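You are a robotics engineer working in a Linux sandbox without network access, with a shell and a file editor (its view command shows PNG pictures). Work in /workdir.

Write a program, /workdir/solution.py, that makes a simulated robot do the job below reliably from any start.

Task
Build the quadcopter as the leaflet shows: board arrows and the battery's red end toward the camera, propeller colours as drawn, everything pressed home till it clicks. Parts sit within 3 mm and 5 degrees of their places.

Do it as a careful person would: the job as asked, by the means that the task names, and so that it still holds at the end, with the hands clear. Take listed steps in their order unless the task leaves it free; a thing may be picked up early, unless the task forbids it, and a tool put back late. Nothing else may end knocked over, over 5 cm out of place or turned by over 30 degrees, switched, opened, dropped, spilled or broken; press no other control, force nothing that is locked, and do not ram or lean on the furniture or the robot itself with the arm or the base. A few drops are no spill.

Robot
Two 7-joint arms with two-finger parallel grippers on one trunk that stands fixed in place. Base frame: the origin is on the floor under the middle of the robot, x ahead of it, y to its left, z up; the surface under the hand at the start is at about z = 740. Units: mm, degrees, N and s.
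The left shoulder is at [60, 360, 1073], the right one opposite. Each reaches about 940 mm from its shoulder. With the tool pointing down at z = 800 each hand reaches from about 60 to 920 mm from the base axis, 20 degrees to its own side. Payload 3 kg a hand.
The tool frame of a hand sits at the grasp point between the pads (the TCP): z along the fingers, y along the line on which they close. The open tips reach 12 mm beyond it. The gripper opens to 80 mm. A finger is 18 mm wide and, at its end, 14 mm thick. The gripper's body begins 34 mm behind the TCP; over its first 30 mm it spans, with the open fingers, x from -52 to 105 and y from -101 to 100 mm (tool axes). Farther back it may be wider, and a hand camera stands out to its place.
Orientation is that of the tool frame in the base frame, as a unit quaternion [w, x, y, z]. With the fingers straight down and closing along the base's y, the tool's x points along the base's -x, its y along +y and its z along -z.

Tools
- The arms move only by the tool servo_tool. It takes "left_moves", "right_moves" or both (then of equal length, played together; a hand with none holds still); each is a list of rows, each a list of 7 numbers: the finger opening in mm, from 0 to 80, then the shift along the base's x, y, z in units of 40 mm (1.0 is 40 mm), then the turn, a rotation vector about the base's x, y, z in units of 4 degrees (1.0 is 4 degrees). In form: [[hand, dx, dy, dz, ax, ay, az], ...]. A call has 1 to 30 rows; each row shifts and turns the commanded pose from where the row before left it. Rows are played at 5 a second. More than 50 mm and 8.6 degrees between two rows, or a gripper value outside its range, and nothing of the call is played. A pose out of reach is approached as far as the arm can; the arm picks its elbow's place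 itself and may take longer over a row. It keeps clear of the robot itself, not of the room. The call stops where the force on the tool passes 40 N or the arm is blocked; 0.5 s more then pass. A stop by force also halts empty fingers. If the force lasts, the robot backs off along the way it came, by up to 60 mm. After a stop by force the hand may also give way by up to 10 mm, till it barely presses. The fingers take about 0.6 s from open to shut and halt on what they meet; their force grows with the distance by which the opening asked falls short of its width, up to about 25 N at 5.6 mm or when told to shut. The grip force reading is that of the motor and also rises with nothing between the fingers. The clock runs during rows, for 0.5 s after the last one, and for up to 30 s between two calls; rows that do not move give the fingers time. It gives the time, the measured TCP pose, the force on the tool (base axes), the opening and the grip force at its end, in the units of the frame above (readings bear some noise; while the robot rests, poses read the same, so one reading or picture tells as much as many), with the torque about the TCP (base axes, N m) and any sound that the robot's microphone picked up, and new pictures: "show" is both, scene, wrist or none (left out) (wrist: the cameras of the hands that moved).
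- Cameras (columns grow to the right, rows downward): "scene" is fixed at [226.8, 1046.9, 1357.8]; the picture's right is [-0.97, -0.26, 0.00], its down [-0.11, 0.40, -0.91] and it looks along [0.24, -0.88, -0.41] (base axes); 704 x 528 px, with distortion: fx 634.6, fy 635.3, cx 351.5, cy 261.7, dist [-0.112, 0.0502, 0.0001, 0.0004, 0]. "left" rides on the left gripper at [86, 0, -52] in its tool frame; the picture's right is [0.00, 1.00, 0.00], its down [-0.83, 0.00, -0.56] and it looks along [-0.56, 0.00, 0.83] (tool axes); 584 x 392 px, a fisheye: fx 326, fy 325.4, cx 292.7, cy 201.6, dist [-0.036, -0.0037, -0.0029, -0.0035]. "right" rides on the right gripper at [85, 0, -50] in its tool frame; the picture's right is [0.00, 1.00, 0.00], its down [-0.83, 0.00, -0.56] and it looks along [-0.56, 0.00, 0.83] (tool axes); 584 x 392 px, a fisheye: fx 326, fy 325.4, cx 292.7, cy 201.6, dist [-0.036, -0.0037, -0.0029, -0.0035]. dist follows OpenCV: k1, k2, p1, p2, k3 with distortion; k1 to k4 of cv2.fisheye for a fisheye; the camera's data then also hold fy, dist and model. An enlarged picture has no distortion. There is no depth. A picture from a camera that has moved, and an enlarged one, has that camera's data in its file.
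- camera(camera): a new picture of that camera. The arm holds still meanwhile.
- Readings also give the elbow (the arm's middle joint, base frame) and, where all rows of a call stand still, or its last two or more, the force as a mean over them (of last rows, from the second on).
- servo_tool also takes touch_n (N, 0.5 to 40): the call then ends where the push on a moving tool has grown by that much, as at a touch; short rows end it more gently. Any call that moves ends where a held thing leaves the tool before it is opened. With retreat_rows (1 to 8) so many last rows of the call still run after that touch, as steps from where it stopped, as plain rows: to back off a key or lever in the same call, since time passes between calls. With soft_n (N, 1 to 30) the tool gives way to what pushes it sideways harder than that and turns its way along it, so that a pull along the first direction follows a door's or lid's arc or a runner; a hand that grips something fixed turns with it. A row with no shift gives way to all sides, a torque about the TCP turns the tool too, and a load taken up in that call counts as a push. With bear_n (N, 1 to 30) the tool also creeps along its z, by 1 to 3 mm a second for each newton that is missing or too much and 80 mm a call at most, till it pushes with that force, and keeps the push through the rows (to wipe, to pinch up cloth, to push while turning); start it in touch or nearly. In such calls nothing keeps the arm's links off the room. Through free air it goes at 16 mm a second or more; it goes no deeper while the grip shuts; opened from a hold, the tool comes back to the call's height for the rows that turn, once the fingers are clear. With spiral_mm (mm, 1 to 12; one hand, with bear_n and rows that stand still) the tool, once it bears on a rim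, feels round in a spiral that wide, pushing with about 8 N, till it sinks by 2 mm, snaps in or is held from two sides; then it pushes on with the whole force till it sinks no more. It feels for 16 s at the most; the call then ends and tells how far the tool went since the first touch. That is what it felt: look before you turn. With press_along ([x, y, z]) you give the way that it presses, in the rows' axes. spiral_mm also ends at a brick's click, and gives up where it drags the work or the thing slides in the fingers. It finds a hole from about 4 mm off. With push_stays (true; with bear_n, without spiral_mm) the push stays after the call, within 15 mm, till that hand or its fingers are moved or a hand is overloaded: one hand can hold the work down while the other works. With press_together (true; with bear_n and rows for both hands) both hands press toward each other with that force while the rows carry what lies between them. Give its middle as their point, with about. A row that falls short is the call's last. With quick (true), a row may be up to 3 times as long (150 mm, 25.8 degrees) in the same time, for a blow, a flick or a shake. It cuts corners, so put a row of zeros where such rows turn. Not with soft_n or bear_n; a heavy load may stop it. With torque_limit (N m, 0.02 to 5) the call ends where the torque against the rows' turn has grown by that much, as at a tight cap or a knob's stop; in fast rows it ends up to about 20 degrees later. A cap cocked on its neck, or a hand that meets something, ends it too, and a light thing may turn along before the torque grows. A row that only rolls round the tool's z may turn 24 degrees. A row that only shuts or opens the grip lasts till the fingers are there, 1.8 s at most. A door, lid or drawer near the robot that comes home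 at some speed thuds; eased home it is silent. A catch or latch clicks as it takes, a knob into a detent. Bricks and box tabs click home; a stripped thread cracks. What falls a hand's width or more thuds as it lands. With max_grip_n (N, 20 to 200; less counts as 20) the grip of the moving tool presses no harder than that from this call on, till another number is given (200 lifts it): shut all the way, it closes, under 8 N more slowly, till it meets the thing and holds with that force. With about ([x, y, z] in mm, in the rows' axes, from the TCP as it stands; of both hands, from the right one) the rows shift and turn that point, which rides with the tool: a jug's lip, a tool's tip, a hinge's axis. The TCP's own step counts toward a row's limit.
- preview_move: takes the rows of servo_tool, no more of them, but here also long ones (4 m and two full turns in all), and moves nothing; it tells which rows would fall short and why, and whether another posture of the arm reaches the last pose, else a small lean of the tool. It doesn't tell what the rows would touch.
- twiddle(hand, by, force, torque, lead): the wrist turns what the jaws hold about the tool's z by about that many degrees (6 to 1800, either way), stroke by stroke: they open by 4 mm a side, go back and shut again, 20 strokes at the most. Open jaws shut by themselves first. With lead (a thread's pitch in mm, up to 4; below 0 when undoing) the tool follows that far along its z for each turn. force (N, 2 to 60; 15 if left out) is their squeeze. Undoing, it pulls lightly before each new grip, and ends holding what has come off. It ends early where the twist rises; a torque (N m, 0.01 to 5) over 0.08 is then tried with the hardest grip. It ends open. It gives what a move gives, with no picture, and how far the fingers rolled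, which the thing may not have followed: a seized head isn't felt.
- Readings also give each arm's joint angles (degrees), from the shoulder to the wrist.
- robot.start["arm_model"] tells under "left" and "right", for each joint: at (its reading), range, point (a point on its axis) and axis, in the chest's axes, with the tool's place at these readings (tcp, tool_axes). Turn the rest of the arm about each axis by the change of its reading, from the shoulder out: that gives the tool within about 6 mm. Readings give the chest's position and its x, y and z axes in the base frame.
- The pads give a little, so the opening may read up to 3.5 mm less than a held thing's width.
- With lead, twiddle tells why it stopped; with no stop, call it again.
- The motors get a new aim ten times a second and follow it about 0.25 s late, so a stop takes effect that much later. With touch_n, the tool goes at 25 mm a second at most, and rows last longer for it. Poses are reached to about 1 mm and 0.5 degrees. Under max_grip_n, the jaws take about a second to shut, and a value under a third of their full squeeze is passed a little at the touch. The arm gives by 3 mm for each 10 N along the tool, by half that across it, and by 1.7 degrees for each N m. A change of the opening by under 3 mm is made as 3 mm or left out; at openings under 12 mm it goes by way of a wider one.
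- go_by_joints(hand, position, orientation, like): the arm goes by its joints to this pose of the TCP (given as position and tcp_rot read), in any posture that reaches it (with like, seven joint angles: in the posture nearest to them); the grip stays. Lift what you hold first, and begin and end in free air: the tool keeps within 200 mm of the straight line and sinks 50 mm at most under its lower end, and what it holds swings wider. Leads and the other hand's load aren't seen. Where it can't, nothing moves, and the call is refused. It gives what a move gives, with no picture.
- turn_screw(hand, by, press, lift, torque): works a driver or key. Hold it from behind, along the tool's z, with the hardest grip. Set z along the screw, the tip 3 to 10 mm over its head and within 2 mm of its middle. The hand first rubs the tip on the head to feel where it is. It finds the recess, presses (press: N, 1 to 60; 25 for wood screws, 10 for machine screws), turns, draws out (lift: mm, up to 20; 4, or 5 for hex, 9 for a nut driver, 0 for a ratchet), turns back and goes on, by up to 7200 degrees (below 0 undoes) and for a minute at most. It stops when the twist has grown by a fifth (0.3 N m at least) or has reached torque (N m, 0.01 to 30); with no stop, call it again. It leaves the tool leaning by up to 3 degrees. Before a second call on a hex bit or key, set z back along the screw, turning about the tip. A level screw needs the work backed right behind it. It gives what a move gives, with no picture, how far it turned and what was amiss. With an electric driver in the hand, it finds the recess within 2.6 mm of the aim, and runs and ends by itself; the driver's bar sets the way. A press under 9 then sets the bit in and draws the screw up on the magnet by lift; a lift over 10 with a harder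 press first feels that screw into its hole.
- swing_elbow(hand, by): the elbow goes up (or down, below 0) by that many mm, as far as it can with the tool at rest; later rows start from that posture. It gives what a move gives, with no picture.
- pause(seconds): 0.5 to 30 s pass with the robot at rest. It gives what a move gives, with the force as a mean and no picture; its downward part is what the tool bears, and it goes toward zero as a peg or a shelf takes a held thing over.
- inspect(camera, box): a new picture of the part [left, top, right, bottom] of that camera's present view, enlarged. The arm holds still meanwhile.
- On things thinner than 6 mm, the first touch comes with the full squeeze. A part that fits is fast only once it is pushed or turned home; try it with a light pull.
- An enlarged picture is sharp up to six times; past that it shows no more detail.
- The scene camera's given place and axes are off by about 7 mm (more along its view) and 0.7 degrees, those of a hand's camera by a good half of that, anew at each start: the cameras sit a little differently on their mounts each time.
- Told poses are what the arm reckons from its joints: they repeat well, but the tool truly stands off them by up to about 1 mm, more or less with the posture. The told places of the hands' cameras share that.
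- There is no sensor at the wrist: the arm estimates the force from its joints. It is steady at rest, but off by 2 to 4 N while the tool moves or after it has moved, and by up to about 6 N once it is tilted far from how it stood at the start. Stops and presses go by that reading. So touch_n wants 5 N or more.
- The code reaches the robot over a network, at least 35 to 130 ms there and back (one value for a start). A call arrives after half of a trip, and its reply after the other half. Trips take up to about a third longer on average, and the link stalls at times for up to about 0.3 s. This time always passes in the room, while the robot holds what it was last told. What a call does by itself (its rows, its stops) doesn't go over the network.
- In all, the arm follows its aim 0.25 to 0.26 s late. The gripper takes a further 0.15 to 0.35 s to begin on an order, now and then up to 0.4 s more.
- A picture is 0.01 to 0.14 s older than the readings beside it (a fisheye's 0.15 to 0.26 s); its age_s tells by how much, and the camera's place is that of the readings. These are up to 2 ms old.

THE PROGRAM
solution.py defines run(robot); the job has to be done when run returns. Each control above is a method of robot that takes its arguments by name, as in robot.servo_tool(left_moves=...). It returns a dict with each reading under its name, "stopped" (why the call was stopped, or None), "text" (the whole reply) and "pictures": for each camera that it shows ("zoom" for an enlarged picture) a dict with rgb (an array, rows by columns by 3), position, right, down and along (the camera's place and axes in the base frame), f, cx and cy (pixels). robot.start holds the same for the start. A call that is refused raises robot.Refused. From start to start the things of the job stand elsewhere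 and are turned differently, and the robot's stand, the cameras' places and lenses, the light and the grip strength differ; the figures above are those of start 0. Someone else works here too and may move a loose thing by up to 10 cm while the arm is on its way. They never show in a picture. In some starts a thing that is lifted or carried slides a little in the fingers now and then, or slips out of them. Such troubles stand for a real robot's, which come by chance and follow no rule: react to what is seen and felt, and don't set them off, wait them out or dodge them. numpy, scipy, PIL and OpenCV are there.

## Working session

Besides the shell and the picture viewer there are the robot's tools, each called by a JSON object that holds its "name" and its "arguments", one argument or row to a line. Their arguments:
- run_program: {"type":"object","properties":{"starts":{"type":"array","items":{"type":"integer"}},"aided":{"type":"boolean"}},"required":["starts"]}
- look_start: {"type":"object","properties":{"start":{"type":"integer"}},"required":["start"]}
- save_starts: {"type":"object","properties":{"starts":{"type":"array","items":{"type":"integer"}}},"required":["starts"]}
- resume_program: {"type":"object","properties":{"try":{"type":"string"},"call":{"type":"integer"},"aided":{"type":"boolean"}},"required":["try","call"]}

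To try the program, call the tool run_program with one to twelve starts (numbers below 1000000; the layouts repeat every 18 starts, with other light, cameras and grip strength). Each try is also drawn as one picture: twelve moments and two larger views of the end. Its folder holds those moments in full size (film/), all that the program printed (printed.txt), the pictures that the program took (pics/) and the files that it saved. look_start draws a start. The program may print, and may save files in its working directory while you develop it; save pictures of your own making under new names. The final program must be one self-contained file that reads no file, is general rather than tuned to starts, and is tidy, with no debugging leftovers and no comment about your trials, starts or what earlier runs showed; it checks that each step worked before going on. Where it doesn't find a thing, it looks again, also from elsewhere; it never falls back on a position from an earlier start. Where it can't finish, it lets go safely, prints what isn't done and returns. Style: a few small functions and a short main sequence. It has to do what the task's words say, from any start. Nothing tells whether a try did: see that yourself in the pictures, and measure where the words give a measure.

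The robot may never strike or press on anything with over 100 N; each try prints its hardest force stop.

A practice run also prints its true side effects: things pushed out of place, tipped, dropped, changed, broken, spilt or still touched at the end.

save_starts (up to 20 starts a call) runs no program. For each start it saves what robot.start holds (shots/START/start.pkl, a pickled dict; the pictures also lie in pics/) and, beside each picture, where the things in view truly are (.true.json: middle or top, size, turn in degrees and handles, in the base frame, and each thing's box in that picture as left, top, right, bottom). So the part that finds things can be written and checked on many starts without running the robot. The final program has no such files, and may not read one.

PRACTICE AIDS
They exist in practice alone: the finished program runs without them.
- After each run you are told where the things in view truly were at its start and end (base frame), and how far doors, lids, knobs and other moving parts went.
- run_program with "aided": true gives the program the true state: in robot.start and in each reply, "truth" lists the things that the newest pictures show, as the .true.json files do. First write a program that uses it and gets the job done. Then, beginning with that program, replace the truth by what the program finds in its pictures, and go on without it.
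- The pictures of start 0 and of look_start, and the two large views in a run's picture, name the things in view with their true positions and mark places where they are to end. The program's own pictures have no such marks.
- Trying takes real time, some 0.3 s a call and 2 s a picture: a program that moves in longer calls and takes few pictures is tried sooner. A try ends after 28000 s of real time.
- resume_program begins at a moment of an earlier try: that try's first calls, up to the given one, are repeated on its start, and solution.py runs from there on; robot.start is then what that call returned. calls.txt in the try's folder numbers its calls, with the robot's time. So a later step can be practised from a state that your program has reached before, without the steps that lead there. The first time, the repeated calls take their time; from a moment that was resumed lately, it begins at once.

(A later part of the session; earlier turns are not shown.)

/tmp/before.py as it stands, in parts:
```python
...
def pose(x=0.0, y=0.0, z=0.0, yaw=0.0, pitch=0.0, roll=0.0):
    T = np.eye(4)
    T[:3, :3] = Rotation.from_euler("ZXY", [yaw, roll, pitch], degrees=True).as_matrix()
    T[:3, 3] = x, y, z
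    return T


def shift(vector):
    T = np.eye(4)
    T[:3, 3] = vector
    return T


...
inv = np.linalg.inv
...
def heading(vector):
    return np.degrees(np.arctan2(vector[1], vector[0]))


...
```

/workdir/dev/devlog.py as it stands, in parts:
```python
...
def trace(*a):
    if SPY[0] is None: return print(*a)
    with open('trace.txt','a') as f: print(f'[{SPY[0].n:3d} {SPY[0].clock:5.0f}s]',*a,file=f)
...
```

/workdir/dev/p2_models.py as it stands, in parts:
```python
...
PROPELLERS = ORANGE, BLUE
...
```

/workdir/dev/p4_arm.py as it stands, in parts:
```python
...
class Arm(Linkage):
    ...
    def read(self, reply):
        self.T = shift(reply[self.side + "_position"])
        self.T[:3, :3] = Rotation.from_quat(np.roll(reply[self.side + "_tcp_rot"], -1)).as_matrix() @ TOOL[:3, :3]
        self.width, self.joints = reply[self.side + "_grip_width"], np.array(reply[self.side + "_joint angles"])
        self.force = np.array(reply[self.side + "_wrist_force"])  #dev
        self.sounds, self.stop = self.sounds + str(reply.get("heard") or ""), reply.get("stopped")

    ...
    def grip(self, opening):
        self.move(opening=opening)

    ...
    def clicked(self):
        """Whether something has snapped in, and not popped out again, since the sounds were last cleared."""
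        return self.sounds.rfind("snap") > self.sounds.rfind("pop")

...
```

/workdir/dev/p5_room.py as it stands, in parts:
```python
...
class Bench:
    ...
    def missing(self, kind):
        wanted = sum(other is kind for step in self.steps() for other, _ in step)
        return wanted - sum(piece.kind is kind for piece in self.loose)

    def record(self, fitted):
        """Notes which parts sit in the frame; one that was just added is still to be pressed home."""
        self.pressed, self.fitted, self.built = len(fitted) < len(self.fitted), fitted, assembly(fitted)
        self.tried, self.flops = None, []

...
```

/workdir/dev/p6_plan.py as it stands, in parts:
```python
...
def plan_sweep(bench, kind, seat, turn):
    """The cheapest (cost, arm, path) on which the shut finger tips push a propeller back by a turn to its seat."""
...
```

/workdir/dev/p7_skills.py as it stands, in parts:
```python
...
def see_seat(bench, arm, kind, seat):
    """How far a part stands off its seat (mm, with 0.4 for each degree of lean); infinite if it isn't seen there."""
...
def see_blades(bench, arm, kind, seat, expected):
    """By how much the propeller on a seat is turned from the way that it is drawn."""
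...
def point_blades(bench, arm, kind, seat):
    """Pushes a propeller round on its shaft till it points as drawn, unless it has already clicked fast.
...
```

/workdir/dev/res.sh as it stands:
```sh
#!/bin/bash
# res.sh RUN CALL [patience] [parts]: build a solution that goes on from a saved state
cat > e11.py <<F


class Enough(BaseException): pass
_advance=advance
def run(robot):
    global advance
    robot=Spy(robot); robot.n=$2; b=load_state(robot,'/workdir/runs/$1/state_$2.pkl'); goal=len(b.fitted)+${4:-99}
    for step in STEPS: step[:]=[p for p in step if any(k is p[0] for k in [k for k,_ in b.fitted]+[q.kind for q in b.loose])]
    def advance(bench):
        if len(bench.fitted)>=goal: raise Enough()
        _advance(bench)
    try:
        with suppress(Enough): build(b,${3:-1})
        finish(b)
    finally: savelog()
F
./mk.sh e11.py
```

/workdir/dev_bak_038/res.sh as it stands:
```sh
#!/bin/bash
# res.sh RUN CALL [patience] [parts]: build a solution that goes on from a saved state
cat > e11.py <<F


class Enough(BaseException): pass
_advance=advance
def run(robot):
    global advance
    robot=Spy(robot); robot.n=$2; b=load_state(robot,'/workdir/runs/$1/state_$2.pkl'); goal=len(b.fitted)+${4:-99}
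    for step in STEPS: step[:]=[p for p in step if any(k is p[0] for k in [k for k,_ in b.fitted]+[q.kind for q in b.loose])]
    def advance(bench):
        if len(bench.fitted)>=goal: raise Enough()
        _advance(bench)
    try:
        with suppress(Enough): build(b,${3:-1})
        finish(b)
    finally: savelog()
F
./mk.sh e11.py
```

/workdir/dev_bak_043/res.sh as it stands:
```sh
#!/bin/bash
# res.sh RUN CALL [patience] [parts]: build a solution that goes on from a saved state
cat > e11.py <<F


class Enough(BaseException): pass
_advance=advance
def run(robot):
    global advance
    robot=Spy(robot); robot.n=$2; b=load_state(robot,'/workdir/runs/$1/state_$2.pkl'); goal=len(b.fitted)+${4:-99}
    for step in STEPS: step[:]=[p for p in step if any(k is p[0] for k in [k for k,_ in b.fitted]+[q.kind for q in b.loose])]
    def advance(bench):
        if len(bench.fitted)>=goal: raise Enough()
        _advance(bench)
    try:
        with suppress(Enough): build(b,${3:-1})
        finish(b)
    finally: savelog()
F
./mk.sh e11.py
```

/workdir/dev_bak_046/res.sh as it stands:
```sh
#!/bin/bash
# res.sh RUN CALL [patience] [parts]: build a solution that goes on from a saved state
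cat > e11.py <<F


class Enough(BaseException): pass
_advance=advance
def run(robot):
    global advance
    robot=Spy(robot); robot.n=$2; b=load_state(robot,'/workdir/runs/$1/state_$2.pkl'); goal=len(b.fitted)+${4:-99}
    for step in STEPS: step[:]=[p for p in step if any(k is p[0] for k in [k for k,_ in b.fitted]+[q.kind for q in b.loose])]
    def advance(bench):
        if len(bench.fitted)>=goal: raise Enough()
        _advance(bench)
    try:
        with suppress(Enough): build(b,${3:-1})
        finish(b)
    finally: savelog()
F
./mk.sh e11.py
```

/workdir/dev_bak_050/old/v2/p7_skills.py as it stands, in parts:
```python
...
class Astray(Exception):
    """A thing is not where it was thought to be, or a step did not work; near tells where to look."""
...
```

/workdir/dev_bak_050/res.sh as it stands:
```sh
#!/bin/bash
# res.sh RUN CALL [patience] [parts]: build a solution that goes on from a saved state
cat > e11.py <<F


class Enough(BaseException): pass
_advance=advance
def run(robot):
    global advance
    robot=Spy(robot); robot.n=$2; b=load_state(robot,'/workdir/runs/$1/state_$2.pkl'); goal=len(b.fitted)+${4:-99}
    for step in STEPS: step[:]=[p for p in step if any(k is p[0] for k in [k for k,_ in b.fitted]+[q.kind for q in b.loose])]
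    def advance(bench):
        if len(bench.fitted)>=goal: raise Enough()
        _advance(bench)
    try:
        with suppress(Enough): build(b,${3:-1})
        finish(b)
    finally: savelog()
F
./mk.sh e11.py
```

View /workdir/pics/v2035.png

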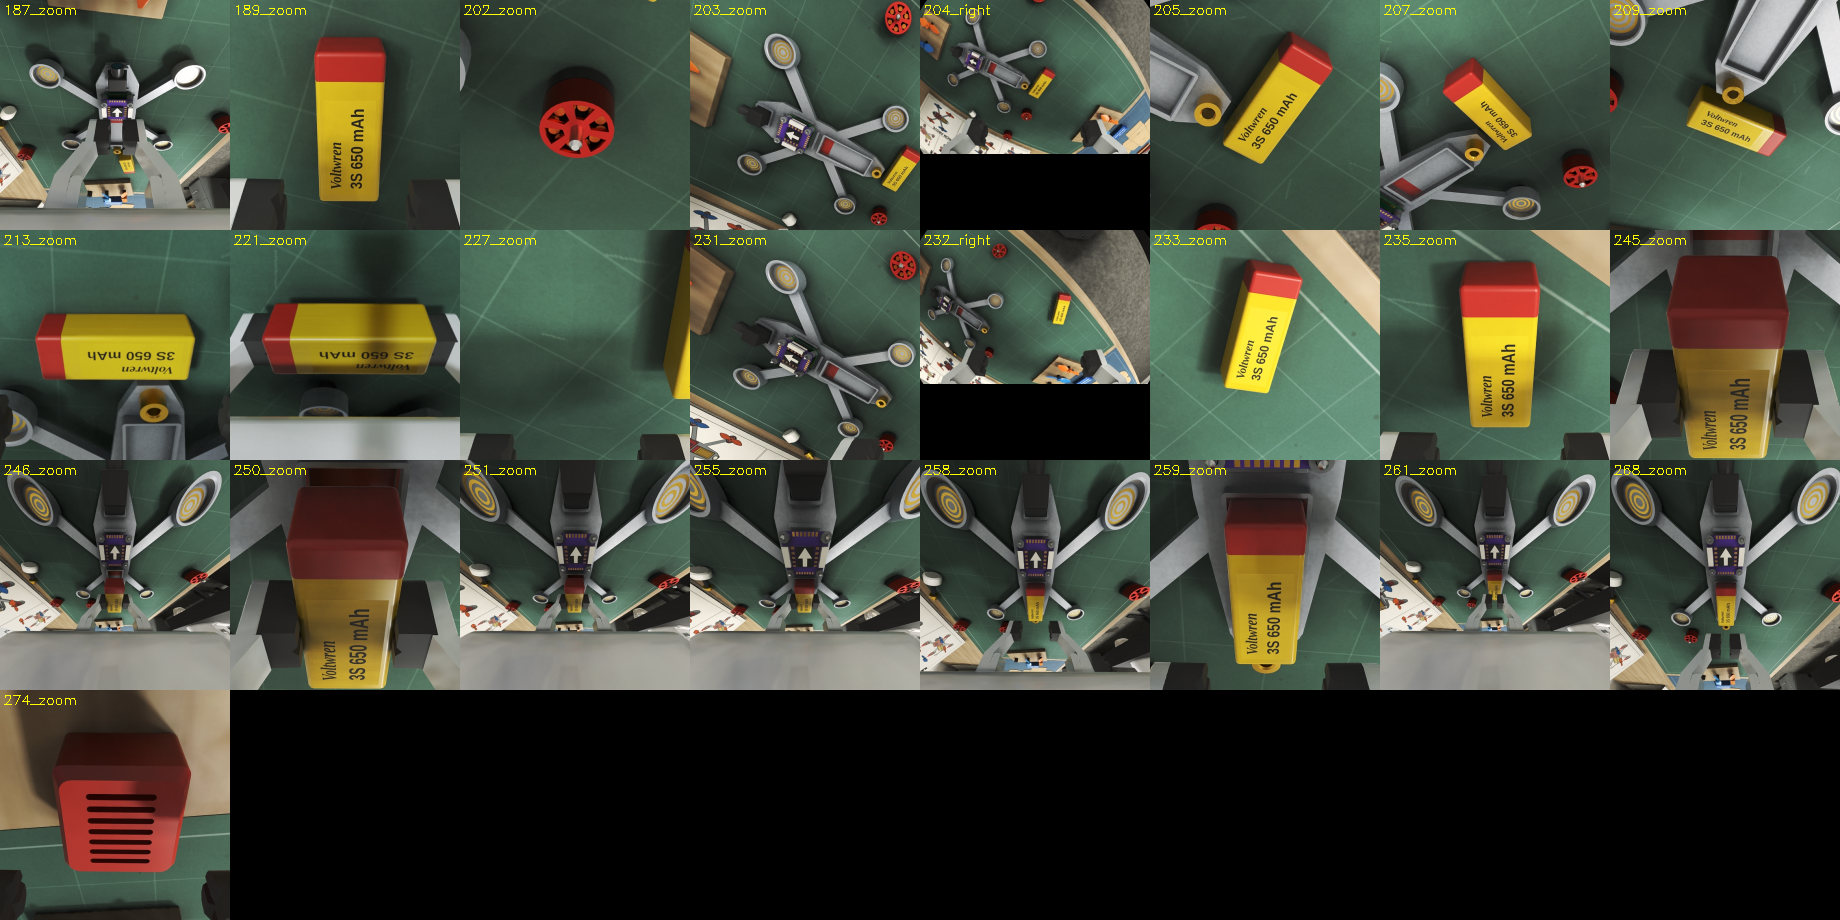

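View /workdir/pics/v2030.png

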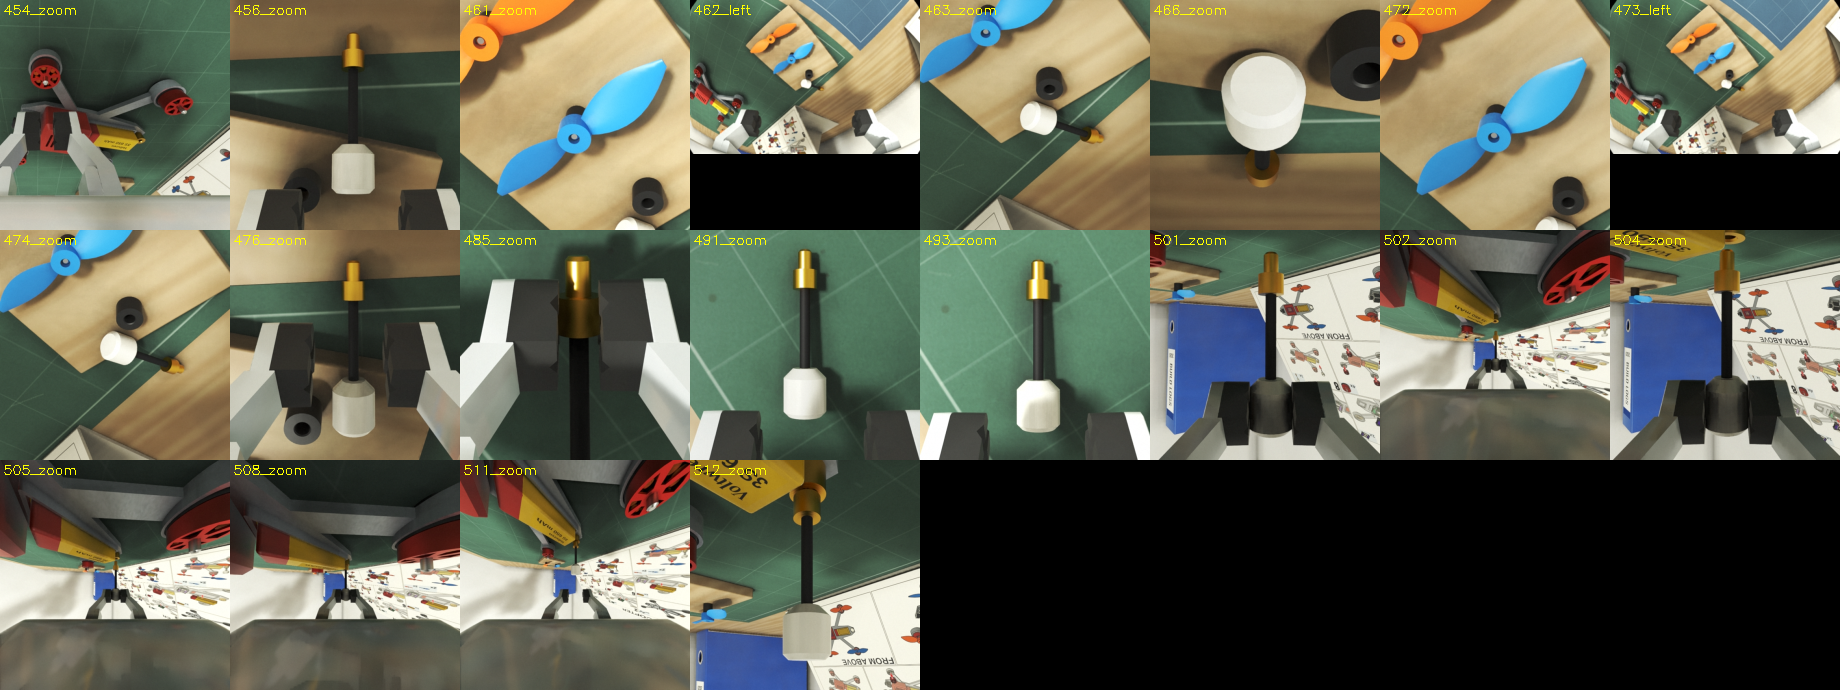

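```bash
cd /workdir/dev; grep -n "def see_blades" -A10 p7_skills.py; grep -n "def point_blades" -A50 p7_skills.py; grep -n "bench.tried" p*.py; for f in $(ls ../runs/04[4-9]_*/trace.txt ../runs/05*/trace.txt 2>/dev/null); do grep -H -i "blades\|sweep" $f | cut -c1-170; done | head -90
```

```text
73:def see_blades(bench, arm, kind, seat, expected):
74-    """By how much the propeller on a seat is turned from the way that it is drawn."""
75-    place = bench.frame @ seat
76-    view = arm.picture(apply(place, ring(58, 5)), [(bench.built, bench.frame)])
77-    T, support = locate(view, kind.shape, turned(pose(z=1) @ place, kind.shape, range(0, 180, 3)), 2, [1, 1, 1, 2, 2, 3])
78-    note("blades " + kind.name, view, support, T, place, arm)  #dev
79-    return ((heading((inv(place) @ T)[:3, 0]) if support > 0.55 else expected) + 90) % 180 - 90
80-
81-
82-# ---------------------------------------------------------------- looking round
83-
324:def point_blades(bench, arm, kind, seat):
325-    """Pushes a propeller round on its shaft till it points as drawn, unless it has already clicked fast.
326-    Gives the seat, turned as it then lies."""
327-    drawn = shift(seat[:3, 3])
328-    turn = see_blades(bench, arm, kind, drawn, heading(seat[:3, 0]))
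329-    for _ in range(0 if bench.clicked() else 3):
330-        cost, arm, path = plan_sweep(bench, kind, drawn, turn) if abs(turn) > 2.5 else (np.inf, arm, None)
331-        if cost == np.inf:
332-            break
333-        trace("sweep", round(turn), round(cost), arm.side, desc(path[0]), desc(path[-1]))  #dev
334-        path = inv(bench.frame) @ path
335-        use(bench, arm)
336-        travel(arm, bench.relief(), pose(z=30) @ bench.frame @ path[0], opening=0)
337-        see_frame(bench, arm)
338-        path = list(bench.frame @ path)
339-        arm.ref = path[-1]  #dev
340-        if arm.settle(path[0]):
341-            arm.play(path + path[-1:] * 2, touch_n=9)
342-        arm.move(pose(z=15) @ arm.aim, pose(z=45) @ arm.aim, stride=10)
343-        arm.ref = None  #dev
344-        turn = see_blades(bench, arm, kind, drawn, 0)
345-        bench.tried = kind, drawn @ pose(yaw=turn)
346-    return drawn @ pose(yaw=turn)
347-
348-
349-def put_in(bench, grasp, seat):
350-    """Brings the held piece into its seat and lets it go."""
351-    arm, kind = grasp.arm, grasp.piece.kind
352-    carry(bench, grasp, pose(z=kind.entry + 20) @ bench.frame @ seat @ grasp.G)
353-    bench.tried = kind, seat
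354-    bench.flops.append((arm, arm.T))      # stands unless all goes well
355-    for other in bench.arms:
356-        other.sounds = ""
357-    if not any(lower(bench, grasp, line_up(bench, grasp, seat)) for _ in range(3)):
358-        raise Astray("the " + kind.name + " does not go in", arm.T[:3, 3])
359-    with suppress(Astray):      # the frame may hang askew on the part
360-        see_frame(bench, arm, (kind.shape, arm.T @ inv(grasp.G)))
361-    if np.linalg.norm((bench.frame @ seat @ grasp.G - arm.T)[:2, 3]) > 4:
362-        raise Astray("the frame has moved", bench.frame[:3, 3])
363-    release(bench, arm, 9)
364-    arm.ref = None  #dev
365-    see_frame(bench, arm, (kind.shape, bench.frame @ seat))
366-    if see_seat(bench, arm, kind, seat) > 4:
367-        arm.grip(0)
368-        bench.held = grasp      # it may have clung to a finger
369-        raise Astray("the " + kind.name + " is not in its seat", arm.T[:3, 3])
370-    bench.record(bench.fitted + [(kind, point_blades(bench, arm, kind, seat) if kind in PROPELLERS else seat)])
371-
372-
373-def press_home(bench, kind, seat):
374-    """Presses a seated part with the finger tips, harder and harder till it clicks.  The green board has no
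p7_skills.py:345:        bench.tried = kind, drawn @ pose(yaw=turn)
p7_skills.py:353:    bench.tried = kind, seat
p7_skills.py:488:            if bench.tried and bench.missing(bench.tried[0]) > 0 and see_seat(bench, arm, *bench.tried) < 4:
p7_skills.py:489:                bench.record(bench.fitted + [bench.tried])
../runs/044_start1097/trace.txt:[542   899s]    blades blue propeller 0.9 [ -0.09   0.13   1.37 120.72  -0.36  -0.97]
../runs/044_start1097/trace.txt:[542   899s] sweep -59 21 right [535.07  93.15 784.42  78.4   12.     0.  ] [594.27 117.55 784.37  78.4   12.     0.  ]
../runs/044_start1097/trace.txt:[550   918s]    blades blue propeller 0.94 [-0.5   0.54  1.17  1.31  0.09  0.8 ]
../runs/044_start1097/trace.txt:[587   969s]    blades orange propeller 0.9 [-0.43 -0.34  1.6  80.17 -0.15  0.3 ]
../runs/044_start1097/trace.txt:[587   969s] sweep 80 9 right [527.97 -68.3  784.81  78.52   0.     0.  ] [465.03 -23.44 784.87  78.52   0.     0.  ]
../runs/044_start1097/trace.txt:[593   986s]    blades orange propeller 0.89 [ -0.46  -0.25   1.31 179.94   0.3   -0.86]
../runs/045_start1101/trace.txt:[425   599s]    blades blue propeller 0.84 [-0.46  0.35  1.46  0.25  0.25 -0.57]
../runs/045_start1101/trace.txt:[460   649s]    blades orange propeller 0.87 [-1.02  0.15  1.47 -0.01  0.15  0.67]
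../runs/045_start1101/trace.txt:[494   710s]    blades blue propeller 0.84 [ -0.21   0.05   1.42 120.17   0.18   0.61]
../runs/045_start1101/trace.txt:[494   710s] sweep -60 10 left [577.55  56.39 785.33 -65.82   0.     0.  ] [523.14  22.15 785.38 -65.82   0.     0.  ]
../runs/045_start1101/trace.txt:[500   731s]    blades blue propeller 0.86 [  -0.28    0.27    1.21 -179.97    0.13    0.64]
../runs/045_start1101/trace.txt:[535   778s]    blades orange propeller 0.85 [ 0.15  0.19  1.65 58.78  0.21 -0.49]
../runs/045_start1101/trace.txt:[535   778s] sweep 59 17 left [ 554.24 -106.14  785.19  -95.76   12.      0.  ] [ 602.91 -143.84  785.14  -95.76   12.      0.  ]
../runs/045_start1101/trace.txt:[541   795s]    blades orange propeller 0.89 [ 0.18  0.46  1.62  1.56  0.24 -0.57]
../runs/045_start1105/trace.txt:[441   696s]    blades blue propeller 0.83 [0.64 0.06 1.97 0.14 0.07 0.39]
../runs/045_start1105/trace.txt:[474   746s]    blades orange propeller 0.86 [ 0.43 -0.38  1.59 -0.08  0.25 -0.41]
../runs/045_start1105/trace.txt:[504   789s]    blades orange propeller 0.85 [  0.04  -0.41   2.   119.83  -0.18   0.6 ]
../runs/045_start1105/trace.txt:[504   789s] sweep -60 11 left [723.1  223.56 784.22 -75.94   0.     0.  ] [660.74 207.95 784.29 -75.94   0.     0.  ]
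../runs/045_start1105/trace.txt:[510   806s]    blades orange propeller 0.85 [-0.23  0.1   1.44  0.43  0.14  0.8 ]
../runs/045_start1105/trace.txt:[539   848s]    blades blue propeller 0.86 [  0.03  -0.38   1.61 120.15  -0.27  -0.72]
../runs/045_start1105/trace.txt:[539   848s] sweep -60 15 left [640.27 -26.72 784.42 -76.07  12.     0.  ] [700.31  -3.76 784.38 -76.07  12.     0.  ]
../runs/045_start1105/trace.txt:[545   865s]    blades blue propeller 0.88 [ 0.23 -0.87  1.99  2.2   0.08  0.48]
../runs/045_start1114/trace.txt:[447   658s]    blades blue propeller 0.89 [-0.18  0.11  1.79  0.1   0.12 -0.56]
../runs/045_start1114/trace.txt:[478   702s]    blades orange propeller 0.86 [ -0.31   0.3    1.68 159.35   0.3   -0.3 ]
../runs/045_start1114/trace.txt:[478   702s] sweep -21 11 left [542.49  95.15 784.79 -80.51   0.     0.  ] [569.26  73.85 784.75 -80.51   0.     0.  ]
../runs/045_start1114/trace.txt:[486   718s]    blades orange propeller 0.89 [  0.39   0.51   1.55 176.9    0.16  -0.46]
../runs/045_start1114/trace.txt:[486   718s] sweep -3 5 left [551.31  84.46 785.   -80.48   0.     0.  ] [569.23  73.92 785.   -80.48   0.     0.  ]
../runs/045_start1114/trace.txt:[492   729s]    blades orange propeller 0.89 [ -0.09  -0.05   1.57 176.91   0.23  -0.5 ]
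../runs/045_start1114/trace.txt:[492   729s] sweep -3 5 left [551.56  84.65 784.83 -80.48   0.     0.  ] [569.48  74.11 784.81 -80.48   0.     0.  ]
../runs/045_start1114/trace.txt:[499   742s]    blades orange propeller 0.89 [-0.22  0.2   1.74 -2.72 -0.24  0.51]
../runs/045_start1114/trace.txt:[531   789s]    blades orange propeller 0.84 [ 0.04  0.16  0.99 40.2  -0.1   0.72]
../runs/045_start1114/trace.txt:[531   789s] sweep 40 31 left [739.32 -14.44 784.74 -20.59   0.     0.  ] [746.71  25.14 784.82 -20.59   0.     0.  ]
../runs/045_start1114/trace.txt:[537   805s]    blades orange propeller 0.88 [ 0.1   0.64  1.24  2.53 -0.44  0.69]
../runs/045_start1114/trace.txt:[537   805s] sweep 3 7 left [739.4   37.01 784.36 -20.58   0.     0.  ] [754.22  46.06 784.38 -20.58   0.     0.  ]
../runs/045_start1114/trace.txt:[543   815s]    blades orange propeller 0.87 [ 0.22  0.58  1.25  1.34 -0.31  0.69]
../runs/045_start1114/trace.txt:[592   900s]    blades blue propeller 0.88 [-0.19 -0.29  1.73 40.15 -0.04 -0.43]
../runs/045_start1114/trace.txt:[592   900s] sweep 40 19 left [797.86 146.23 784.64 -20.74   0.     0.  ] [772.31 103.25 784.59 -20.74   0.     0.  ]
../runs/045_start1114/trace.txt:[598   916s]    blades blue propeller 0.86 [  0.12  -0.43   1.45 177.25   0.08  -0.61]
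../runs/045_start1114/trace.txt:[598   916s] sweep -3 11 left [776.46 188.16 785.24 -20.79   0.     0.  ] [760.7  195.45 785.25 -20.79   0.     0.  ]
../runs/045_start1114/trace.txt:[604   927s]    blades blue propeller 0.84 [-0.66 -0.57  1.56 -0.09 -0.04  0.03]
../runs/045_start1115/trace.txt:[454   686s]    blades orange propeller 0.87 [-0.48 -0.12  1.74  0.23 -0.12  0.37]
../runs/045_start1115/trace.txt:[490   737s]    blades blue propeller 0.81 [-0.64 -0.07  1.72 -0.05 -0.2  -0.18]
../runs/045_start1115/trace.txt:[526   793s]    blades blue propeller 0.86 [ -0.07  -0.1    1.38 119.97  -0.14  -0.52]
../runs/045_start1115/trace.txt:[526   793s] sweep -60 18 right [530.67  93.89 785.07  76.78  12.     0.  ] [592.21 112.45 784.99  76.78  12.     0.  ]
../runs/045_start1115/trace.txt:[532   810s]    blades blue propeller 0.89 [-0.57  0.44  1.45 -2.4   0.16  0.5 ]
../runs/045_start1115/trace.txt:[567   858s]    blades orange propeller 0.86 [-0.1   0.02  1.49 80.08 -0.21  0.39]
../runs/045_start1115/trace.txt:[567   858s] sweep 80 8 right [526.69 -67.3  785.05  76.43   0.     0.  ] [462.86 -24.94 785.07  76.43   0.     0.  ]
../runs/045_start1115/trace.txt:[573   876s]    blades orange propeller 0.86 [-0.59 -0.18  1.17  2.21 -0.09  0.5 ]
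../runs/046_start1102/trace.txt:[457   722s]    blades orange propeller 0.86 [-0.31 -0.07  1.57 -0.08 -0.14  0.25]
../runs/046_start1102/trace.txt:[495   797s]    blades blue propeller 0.86 [-0.31  0.06  1.45 20.91 -0.29 -0.53]
../runs/046_start1102/trace.txt:[495   797s] sweep 21 10 right [506.85   2.35 784.51  90.85   0.     0.  ] [529.35  28.1  784.53  90.85   0.     0.  ]
../runs/046_start1102/trace.txt:[502   812s]    blades blue propeller 0.85 [ 0.22 -0.37  1.6   1.43 -0.24 -0.45]
../runs/046_start1102/trace.txt:[536   865s]    blades blue propeller 0.84 [ 0.77  0.19  1.54 39.99 -0.15  0.7 ]
../runs/046_start1102/trace.txt:[536   865s] sweep 40 19 left [664.41 138.27 784.47 -89.01   0.     0.  ] [690.17 181.12 784.46 -89.01   0.     0.  ]
../runs/046_start1102/trace.txt:[542   882s]    blades blue propeller 0.78 [-0.25 -0.36  1.36  1.43  0.61  0.73]
../runs/046_start1102/trace.txt:[589   958s]    blades orange propeller 0.85 [ -0.21   0.17   1.21 120.05   0.04  -0.77]
../runs/046_start1102/trace.txt:[589   958s] sweep -60 25 right [668.6   -4.75 784.72   0.76  12.     0.  ] [700.51 -60.56 784.76   0.76  12.     0.  ]
../runs/046_start1102/trace.txt:[595   977s]    blades orange propeller 0.86 [ 0.29 -0.11  1.13  0.95 -0.44 -0.22]
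../runs/046_start1107/trace.txt:[434   651s]    blades orange propeller 0.86 [  0.24  -0.29   1.58 179.44  -0.24   0.45]
../runs/046_start1107/trace.txt:[466   696s]    blades blue propeller 0.88 [ 0.4  -0.18  0.86  0.    0.08  0.53]
../runs/046_start1107/trace.txt:[503   750s]    blades blue propeller 0.88 [-0.16  0.03  1.56 20.28 -0.24 -0.69]
../runs/046_start1107/trace.txt:[503   750s] sweep 20 14 right [ 379.81 -135.43  784.6    89.67   12.      0.  ] [ 402.84 -110.14  784.62   89.67   12.      0.  ]
../runs/046_start1107/trace.txt:[509   764s]    blades blue propeller 0.89 [ 0.14 -0.18  1.7  -0.25 -0.13 -0.35]
../runs/046_start1107/trace.txt:[544   820s]    blades orange propeller 0.9 [ -0.18   0.37   1.78 160.85   0.13  -0.42]
../runs/046_start1107/trace.txt:[544   820s] sweep -19 15 right [ 636.87 -137.11  784.9    89.62    0.      0.  ] [ 614.16 -111.54  784.88   89.62    0.      0.  ]
../runs/046_start1107/trace.txt:[550   834s]    blades orange propeller 0.87 [ -0.05   0.45   1.78 176.67   0.21  -0.63]
../runs/046_start1107/trace.txt:[550   834s] sweep -3 6 right [ 629.93 -125.14  784.74   89.55    0.      0.  ] [ 614.11 -111.65  784.73   89.55    0.      0.  ]
../runs/046_start1107/trace.txt:[556   846s]    blades orange propeller 0.87 [ -0.39   0.18   1.91 177.13   0.27  -0.71]
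../runs/046_start1107/trace.txt:[556   846s] sweep -3 6 right [ 627.59 -122.44  784.65   89.56    0.      0.  ] [ 613.99 -111.65  784.65   89.56    0.      0.  ]
../runs/046_start1107/trace.txt:[562   857s]    blades orange propeller 0.87 [ -0.36   0.09   1.63 177.13   0.28  -0.63]
../runs/046_start1108/trace.txt:[440   712s]    blades blue propeller 0.91 [-0.5  -0.19  1.77  0.34 -0.22 -0.42]
../runs/046_start1108/trace.txt:[476   765s]    blades orange propeller 0.91 [ 0.36  0.17  1.61 -0.09  0.29 -0.58]
../runs/046_start1108/trace.txt:[508   812s]    blades blue propeller 0.93 [ 0.46 -0.07  1.68 20.19 -0.07  0.7 ]
../runs/046_start1108/trace.txt:[508   812s] sweep 20 16 left [ 391.5    26.08  784.73 -106.97   12.      0.  ] [ 420.81   43.71  784.8  -106.97   12.      0.  ]
../runs/046_start1108/trace.txt:[516   829s]    blades blue propeller 0.91 [ 0.15 -0.67  1.65  2.42  0.67  0.56]
../runs/046_start1108/trace.txt:[551   882s]    blades orange propeller 0.89 [ -0.24   0.24   1.91 159.59   0.24  -0.48]
../runs/046_start1108/trace.txt:[551   882s] sweep -20 11 right [638.82 -48.7  784.59  72.93   0.     0.  ] [624.4  -17.69 784.53  72.93   0.     0.  ]
../runs/046_start1108/trace.txt:[557   897s]    blades orange propeller 0.9 [-0.3   0.39  1.65 -1.83 -0.19  0.72]
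../runs/046_start1110/trace.txt:[571  1099s]    blades blue propeller 0.92 [0.2  0.08 1.39 0.36 0.24 0.71]
../runs/046_start1110/trace.txt:[605  1150s]    blades orange propeller 0.84 [ -0.54   0.07   1.48 179.93   0.27  -0.44]
../runs/046_start1110/trace.txt:[642  1204s]    blades orange propeller 0.9 [  0.52   0.03   1.56 159.87  -0.2    0.41]
../runs/046_start1110/trace.txt:[642  1204s] sweep -20 11 right [493.33  96.88 785.    88.83   0.     0.  ] [515.69  70.99 785.09  88.83   0.     0.  ]
../runs/046_start1110/trace.txt:[648  1219s]    blades orange propeller 0.86 [-0.    0.01  1.57 -0.48  0.86 -1.44]
../runs/046_start1110/trace.txt:[680  1266s]    blades blue propeller 0.85 [-0.52 -0.1   1.66 40.02 -0.06 -0.53]
../runs/046_start1110/trace.txt:[680  1266s] sweep 40 8 left [753.81 109.55 784.65 -61.     0.     0.  ] [727.31  67.15 784.61 -61.     0.     0.  ]
../runs/046_start1110/trace.txt:[686  1281s]    blades blue propeller 0.85 [-0.52 -0.47  1.92  0.4  -0.14  0.04]
../runs/047_start1116/trace.txt:[425   645s]    blades orange propeller 0.97 [-0.84 -0.12  1.74  0.23 -0.09  0.48]
../runs/047_start1116/trace.txt:[458   692s]    blades blue propeller 0.95 [-0.9   0.39  1.85  0.29 -0.21 -0.66]
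../runs/047_start1116/trace.txt:[493   748s]    blades orange propeller 0.87 [  0.44  -0.11   1.71 159.61  -0.16   0.56]
../runs/047_start1116/trace.txt:[493   748s] sweep -20 11 right [435.3   18.18 784.39  95.43   0.     0.  ] [460.49  -4.96 784.44  95.43   0.     0.  ]
```

```bash
cd /workdir/dev; python3 - <<'E'
s=open('p7_skills.py').read()
def rep(a,b):
    global s
    assert s.count(a)==1,(s.count(a),a)
    s=s.replace(a,b)
rep('''def see_blades(bench, arm, kind, seat, expected):
    """By how much the propeller on a seat is turned from the way that it is drawn."""
''','''def see_blades(bench, arm, kind, seat):
    """The seat, turned the way that the propeller on it points; as it was if none is seen there."""
''')
rep('''    return ((heading((inv(place) @ T)[:3, 0]) if support > 0.55 else expected) + 90) % 180 - 90
''','''    turn = heading((inv(bench.frame) @ T if support > 0.55 else seat)[:3, 0])
    return pose(*seat[:3, 3], (turn + 90) % 180 - 90)
''')
rep('''    Gives the seat, turned as it then lies."""
    drawn = shift(seat[:3, 3])
    turn = see_blades(bench, arm, kind, drawn, heading(seat[:3, 0]))
    for _ in range(0 if bench.clicked() else 3):
        cost, arm, path = plan_sweep(bench, kind, drawn, turn) if abs(turn) > 2.5 else (np.inf, arm, None)
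        if cost == np.inf:
            break
''','''    A push that falls a little short is made so much longer next time.  Gives the seat, turned as it then lies."""
    drawn, extra = shift(seat[:3, 3]), 0.0
    for _ in range(4):
        turn = heading(seat[:3, 0])
        if abs(turn) < 2.5 or bench.clicked():
            break
        cost, arm, path = plan_sweep(bench, kind, drawn @ pose(yaw=-extra), turn + extra)
        if cost == np.inf:
            break
''')
rep('''trace("sweep", round(turn), round(cost),''','''trace("sweep", round(turn, 1), round(extra, 1), round(cost),''')
rep('''        turn = see_blades(bench, arm, kind, drawn, 0)
        bench.tried = kind, drawn @ pose(yaw=turn)
    return drawn @ pose(yaw=turn)

''','''        seat = see_blades(bench, arm, kind, drawn)
        short = heading(seat[:3, 0])
        extra = extra + short if 0 < short * np.sign(turn) < 7 else 0.0
    return seat


def accept(bench, arm, kind, seat):
    """Counts a part as fitted if it is seen in its seat.  Tells whether it is."""
    if kind in PROPELLERS:
        seat = see_blades(bench, arm, kind, seat)
    if see_seat(bench, arm, kind, seat) > 4:
        return False
    bench.record(bench.fitted + [(kind, point_blades(bench, arm, kind, seat) if kind in PROPELLERS else seat)])
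    return True

''')
rep('''    if see_seat(bench, arm, kind, seat) > 4:
        arm.grip(0)
''','''    if not accept(bench, arm, kind, seat):
        arm.grip(0)
''')
rep('''        raise Astray("the " + kind.name + " is not in its seat", arm.T[:3, 3])
    bench.record(bench.fitted + [(kind, point_blades(bench, arm, kind, seat) if kind in PROPELLERS else seat)])
''','''        raise Astray("the " + kind.name + " is not in its seat", arm.T[:3, 3])
''')
rep('''            if bench.tried and bench.missing(bench.tried[0]) > 0 and see_seat(bench, arm, *bench.tried) < 4:
                bench.record(bench.fitted + [bench.tried])
''','''            if bench.tried and bench.missing(bench.tried[0]) > 0:
                accept(bench, arm, *bench.tried)
''')
open('p7_skills.py','w').write(s)
E
diff p7_skills.py ../dev_bak_057/p7_skills.py; grep -n "def look_again" -A32 p7_skills.py
for r in 045_start1114 046_start1107 051_start2014; do ls ../runs/$r | grep state | sed 's/state_//;s/.pkl//' | sort -n | tr '\n' ' '; echo; done; grep -H "sweep -\?[34] " ../runs/04[7-9]_*/trace.txt ../runs/05*/trace.txt | cut -c1-120
```

```text
73,74c73,74
< def see_blades(bench, arm, kind, seat):
<     """The seat, turned the way that the propeller on it points; as it was if none is seen there."""
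---
> def see_blades(bench, arm, kind, seat, expected):
>     """By how much the propeller on a seat is turned from the way that it is drawn."""
79,80c79
<     turn = heading((inv(bench.frame) @ T if support > 0.55 else seat)[:3, 0])
<     return pose(*seat[:3, 3], (turn + 90) % 180 - 90)
---
>     return ((heading((inv(place) @ T)[:3, 0]) if support > 0.55 else expected) + 90) % 180 - 90
327,333c326,330
<     A push that falls a little short is made so much longer next time.  Gives the seat, turned as it then lies."""
<     drawn, extra = shift(seat[:3, 3]), 0.0
<     for _ in range(4):
<         turn = heading(seat[:3, 0])
<         if abs(turn) < 2.5 or bench.clicked():
<             break
<         cost, arm, path = plan_sweep(bench, kind, drawn @ pose(yaw=-extra), turn + extra)
---
>     Gives the seat, turned as it then lies."""
>     drawn = shift(seat[:3, 3])
>     turn = see_blades(bench, arm, kind, drawn, heading(seat[:3, 0]))
>     for _ in range(0 if bench.clicked() else 3):
>         cost, arm, path = plan_sweep(bench, kind, drawn, turn) if abs(turn) > 2.5 else (np.inf, arm, None)
336c333
<         trace("sweep", round(turn, 1), round(extra, 1), round(cost), arm.side, desc(path[0]), desc(path[-1]))  #dev
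---
>         trace("sweep", round(turn), round(cost), arm.side, desc(path[0]), desc(path[-1]))  #dev
347,360c344,346
<         seat = see_blades(bench, arm, kind, drawn)
<         short = heading(seat[:3, 0])
<         extra = extra + short if 0 < short * np.sign(turn) < 7 else 0.0
<     return seat
< 
< 
< def accept(bench, arm, kind, seat):
<     """Counts a part as fitted if it is seen in its seat.  Tells whether it is."""
<     if kind in PROPELLERS:
<         seat = see_blades(bench, arm, kind, seat)
<     if see_seat(bench, arm, kind, seat) > 4:
<         return False
<     bench.record(bench.fitted + [(kind, point_blades(bench, arm, kind, seat) if kind in PROPELLERS else seat)])
<     return True
---
>         turn = see_blades(bench, arm, kind, drawn, 0)
>         bench.tried = kind, drawn @ pose(yaw=turn)
>     return drawn @ pose(yaw=turn)
380c366
<     if not accept(bench, arm, kind, seat):
---
>     if see_seat(bench, arm, kind, seat) > 4:
383a370
>     bench.record(bench.fitted + [(kind, point_blades(bench, arm, kind, seat) if kind in PROPELLERS else seat)])
501,502c488,489
<             if bench.tried and bench.missing(bench.tried[0]) > 0:
<                 accept(bench, arm, *bench.tried)
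---
>             if bench.tried and bench.missing(bench.tried[0]) > 0 and see_seat(bench, arm, *bench.tried) < 4:
>                 bench.record(bench.fitted + [bench.tried])
483:def look_again(bench, near):
484-    """Checks what lay near a place and finds what is missing, from close by first."""
485-    relief, spot = bench.relief(), np.r_[near, TABLE]
486-    options = [(arm, arm.facing(spot, heading(spot - arm.shoulder) + turn, pitch, 300))
487-               for arm in bench.arms for turn in (0, -40, 40) for pitch in (20, 8, -5)]
488-    arm, stand = min(options, key=lambda option: relief.cost(*option, 69) - option[1][0, 2] * 30
489-                     + np.linalg.norm((option[1] - option[0].T)[:3, 3]) / 10)
490-    use(bench, arm)
491-    travel(arm, relief, stand, opening=80)
492-    bench.examined = []
493-    for piece in [piece for piece in bench.loose if np.linalg.norm(piece.T[:2, 3] - near) < 110]:
494-        try:
495-            see_piece(bench, arm, piece)
496-        except Astray:
497-            bench.loose.remove(piece)
498-    try:
499-        if np.linalg.norm(bench.frame[:2, 3] - near) < 200:
500-            see_frame(bench, arm)
501-            if bench.tried and bench.missing(bench.tried[0]) > 0:
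502-                accept(bench, arm, *bench.tried)
503-    except Astray:
504-        bench.frame = None
505-    scan(bench, arm)
506-    if not seek(bench, lambda: bench.frame is not None and not any(map(bench.missing, KINDS))) and bench.frame is None:
507-        raise Astray("the frame is nowhere to be seen", near, 6)
508-
509-
510-def recover(bench, near):
511-    laid = free_hands(bench)
512-    look_again(bench, near if laid is None else laid)
73 105 141 169 200 235 264 295 325 360 392 413 422 455 509 553 563 
66 78 109 141 177 211 242 273 307 338 371 409 443 477 517 

../runs/047_start1116/trace.txt:[499   763s] sweep -3 5 right [445.55   4.35 784.48  95.39   0.     0.  ] [460.18  -5.01
../runs/047_start1117/trace.txt:[532   864s] sweep -4 5 left [555.36   3.57 785.2  -82.57   0.     0.  ] [572.88  -7.63 
../runs/047_start1117/trace.txt:[540   878s] sweep -3 5 left [555.5    3.39 784.87 -82.54   0.     0.  ] [573.02  -7.79 
../runs/047_start1122/trace.txt:[520   867s] sweep 4 5 right [669.96  46.93 784.12  87.7    0.     0.  ] [653.51  34.22 
../runs/047_start1122/trace.txt:[526   880s] sweep 4 5 right [669.79  47.26 784.14  87.73   0.     0.  ] [653.35  34.54 
../runs/047_start1130/trace.txt:[581   885s] sweep -3 6 left [ 659.87 -100.4   784.58  -98.79    0.      0.  ] [ 646.28 
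../runs/047_start1130/trace.txt:[587   897s] sweep -3 6 left [ 659.83 -100.5   784.97  -98.82    0.      0.  ] [ 646.24 
```

```bash
cd /workdir/dev; ls ../runs/047_start1122 | grep state | sed 's/state_//;s/.pkl//' | sort -n | tr '\n' ' '; ./res.sh 046_start1107 517 3; tail -16 ../solution.py; ls -la ../runs/046_start1107/state_517.pkl
```

```text
57 92 106 143 177 212 252 289 323 357 388 420 454 486 541     return b


class Enough(BaseException): pass
_advance=advance
def run(robot):
    global advance
    robot=Spy(robot); robot.n=517; b=load_state(robot,'/workdir/runs/046_start1107/state_517.pkl'); goal=len(b.fitted)+99
    for step in STEPS: step[:]=[p for p in step if any(k is p[0] for k in [k for k,_ in b.fitted]+[q.kind for q in b.loose])]
    def advance(bench):
        if len(bench.fitted)>=goal: raise Enough()
        _advance(bench)
    try:
        with suppress(Enough): build(b,3)
        finish(b)
    finally: savelog()
-rw-r--r-- 1 agent agent 103756 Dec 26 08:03 ../runs/046_start1107/state_517.pkl
```

{"name": "resume_program", "arguments": {
  "try": "046_start1107",
  "call": 517
}}

```text
start 1107: the program ran to its end; ended at 871 s after 53 calls; force stops 0; side effects: none; picture: runs/058_start1107/film.png
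truly, at the start (base frame, mm): quadcopter frame middle [498.0, -88.0, 760.0], turned 92.0 degrees; green motor board middle [372.0, -268.0, 745.0], turned 153.0 degrees; purple flight board middle [387.0, -464.0, 745.0], turned -134.0 degrees; black camera middle [693.0, -391.0, 751.0], turned -141.0 degrees; yellow flight battery middle [452.0, 80.0, 750.0], turned -6.0 degrees; red canopy middle [560.0, -514.0, 755.0], turned 85.0 degrees; white aerial middle [719.0, 31.0, 747.0], turned -92.0 degrees; quadcopter motor middle [322.0, -196.0, 754.0], turned 174.0 degrees; quadcopter motor middle [415.0, 298.0, 755.0], turned 173.0 degrees; quadcopter motor middle [332.0, -55.0, 754.0], turned 13.0 degrees; quadcopter motor middle [322.0, -6.0, 754.0], turned 87.0 degrees; orange propeller middle [506.0, -306.0, 768.0], turned -74.0 degrees; orange propeller middle [578.0, 212.0, 768.0], turned -91.0 degrees; blue propeller middle [560.0, -294.0, 768.0], turned -75.0 degrees; blue propeller middle [633.0, 216.0, 768.0], turned -88.0 degrees; long peg board middle [633.0, 216.0, 755.0], turned -86.0 degrees
truly, at the end (base frame, mm): quadcopter frame middle [509.0, -86.0, 760.0], turned 89.0 degrees; purple flight board middle [509.0, -52.0, 771.0], turned 89.0 degrees; black camera middle [510.0, 0.0, 767.0], turned 88.0 degrees; yellow flight battery middle [508.0, -121.0, 767.0], turned 89.0 degrees; red canopy middle [509.0, -52.0, 772.0], turned 90.0 degrees; white aerial middle [508.0, -173.0, 793.0], turned -156.0 degrees; quadcopter motor middle [426.0, -156.0, 771.0], turned -177.0 degrees; quadcopter motor middle [590.0, -158.0, 771.0], turned 1.0 degrees; quadcopter motor middle [428.0, -6.0, 771.0], turned 21.0 degrees; quadcopter motor middle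 [592.0, -8.0, 771.0], turned 49.0 degrees; orange propeller middle [590.0, -158.0, 781.0], turned 91.0 degrees; orange propeller middle [428.0, -6.0, 781.0], turned -91.0 degrees; blue propeller middle [426.0, -156.0, 781.0], turned -91.0 degrees; blue propeller middle [592.0, -8.0, 781.0], turned -91.0 degrees; blue receiver box middle [499.0, 371.0, 748.0], turned 8.0 degrees; brown mailer right inner wall middle [449.0, 481.0, 741.0], turned to -0.0 degrees (shut 90.0, open 0.0)
truly, parts that move: brown mailer right inner wall turns from 90 (shut) to 0 (open) degrees: -0 at the start, -0 to -0 on the way, -0 at the end
The quadcopter is built.
```

```bash
cd /workdir/dev; grep -i "blades\|sweep\|seat" ../runs/058_start1107/trace.txt | cut -c1-150; ./res.sh 047_start1122 486 5 1; cat >> ../solution.py <<'E'


_release, _once = release, []
def release(bench, arm, gap, back=0):
    _release(bench, arm, gap, back)
    if not _once:
        _once.append(1)
        kind, seat = bench.tried
        bench.tried = kind, seat @ pose(yaw=35)
        raise Astray("test", arm.T[:3, 3])
E
```

```text
[543   821s]    blades orange propeller 0.91 [  0.33  -0.05   2.   179.79  -0.3    0.48]
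[544   821s]    seat orange propeller 0.91 [-0.42  0.04  2.14  0.01 -0.15  0.31]
[544   821s] sweep -20.2 0.0 14 right [ 637.28 -138.56  784.58   89.44    0.      0.  ] [ 614.65 -112.92  784.56   89.44    0.      0.  ]
[552   838s]    blades orange propeller 0.88 [ -0.09   0.37   1.42 176.04   0.26  -0.67]
[552   838s] sweep -4.0 -4.0 7 right [ 630.32 -126.6   785.2    93.34    0.      0.  ] [ 611.42 -111.49  785.18   93.34    0.      0.  ]
[560   852s]    blades orange propeller 0.88 [-0.22  0.15  1.73  1.05 -0.26  0.7 ]
```

{"name": "resume_program", "arguments": {
  "try": "047_start1122",
  "call": 486
}}

```text
start 1122: the program ran to its end; ended at 915 s after 53 calls; force stops 1, the hardest at 40 N; side effects: none; picture: runs/059_start1122/film.png
truly, at the start (base frame, mm): quadcopter frame middle [545.0, 15.0, 760.0], turned -90.0 degrees; green motor board middle [393.0, 24.0, 745.0], turned -46.0 degrees; purple flight board middle [700.0, -73.0, 745.0], turned -75.0 degrees; black camera middle [391.0, -158.0, 751.0], turned 124.0 degrees; yellow flight battery middle [417.0, 255.0, 750.0], turned -171.0 degrees; red canopy middle [387.0, -328.0, 755.0], turned -29.0 degrees; white aerial middle [419.0, 377.0, 747.0], turned 166.0 degrees; quadcopter motor middle [341.0, -117.0, 754.0], turned -35.0 degrees; quadcopter motor middle [677.0, 29.0, 754.0], turned -163.0 degrees; quadcopter motor middle [494.0, -266.0, 754.0], turned 92.0 degrees; quadcopter motor middle [443.0, 194.0, 754.0], turned -160.0 degrees; orange propeller middle [586.0, -250.0, 768.0], turned -61.0 degrees; orange propeller middle [571.0, 243.0, 768.0], turned -107.0 degrees; blue propeller middle [636.0, -227.0, 768.0], turned -62.0 degrees; blue propeller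 middle [625.0, 231.0, 768.0], turned -104.0 degrees; short peg board middle [611.0, -239.0, 755.0], turned -65.0 degrees
truly, at the end (base frame, mm): quadcopter frame middle [547.0, 14.0, 760.0], turned -92.0 degrees; green motor board middle [546.0, -20.0, 761.0], turned -92.0 degrees; purple flight board middle [546.0, -20.0, 771.0], turned -92.0 degrees; black camera middle [544.0, -71.0, 767.0], turned -93.0 degrees; yellow flight battery middle [548.0, 50.0, 767.0], turned -92.0 degrees; red canopy middle [546.0, -20.0, 772.0], turned 87.0 degrees; white aerial middle [551.0, 101.0, 793.0], turned 83.0 degrees; quadcopter motor middle [632.0, 82.0, 771.0], turned -3.0 degrees; quadcopter motor middle [462.0, -62.0, 771.0], turned 147.0 degrees; quadcopter motor middle [468.0, 88.0, 771.0], turned 114.0 degrees; quadcopter motor middle [626.0, -68.0, 771.0], turned -180.0 degrees; orange propeller middle [587.0, -250.0, 768.0], turned -61.0 degrees; orange propeller middle [626.0, -68.0, 781.0], turned -92.0 degrees; blue propeller middle [632.0, 82.0, 781.0], turned -92.0 degrees; blue propeller middle [462.0, -62.0, 781.0], turned -92.0 degrees; blue receiver box middle [499.0, 471.0, 748.0], turned 8.0 degrees
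Trouble: test
Not done: orange propeller not fitted
```

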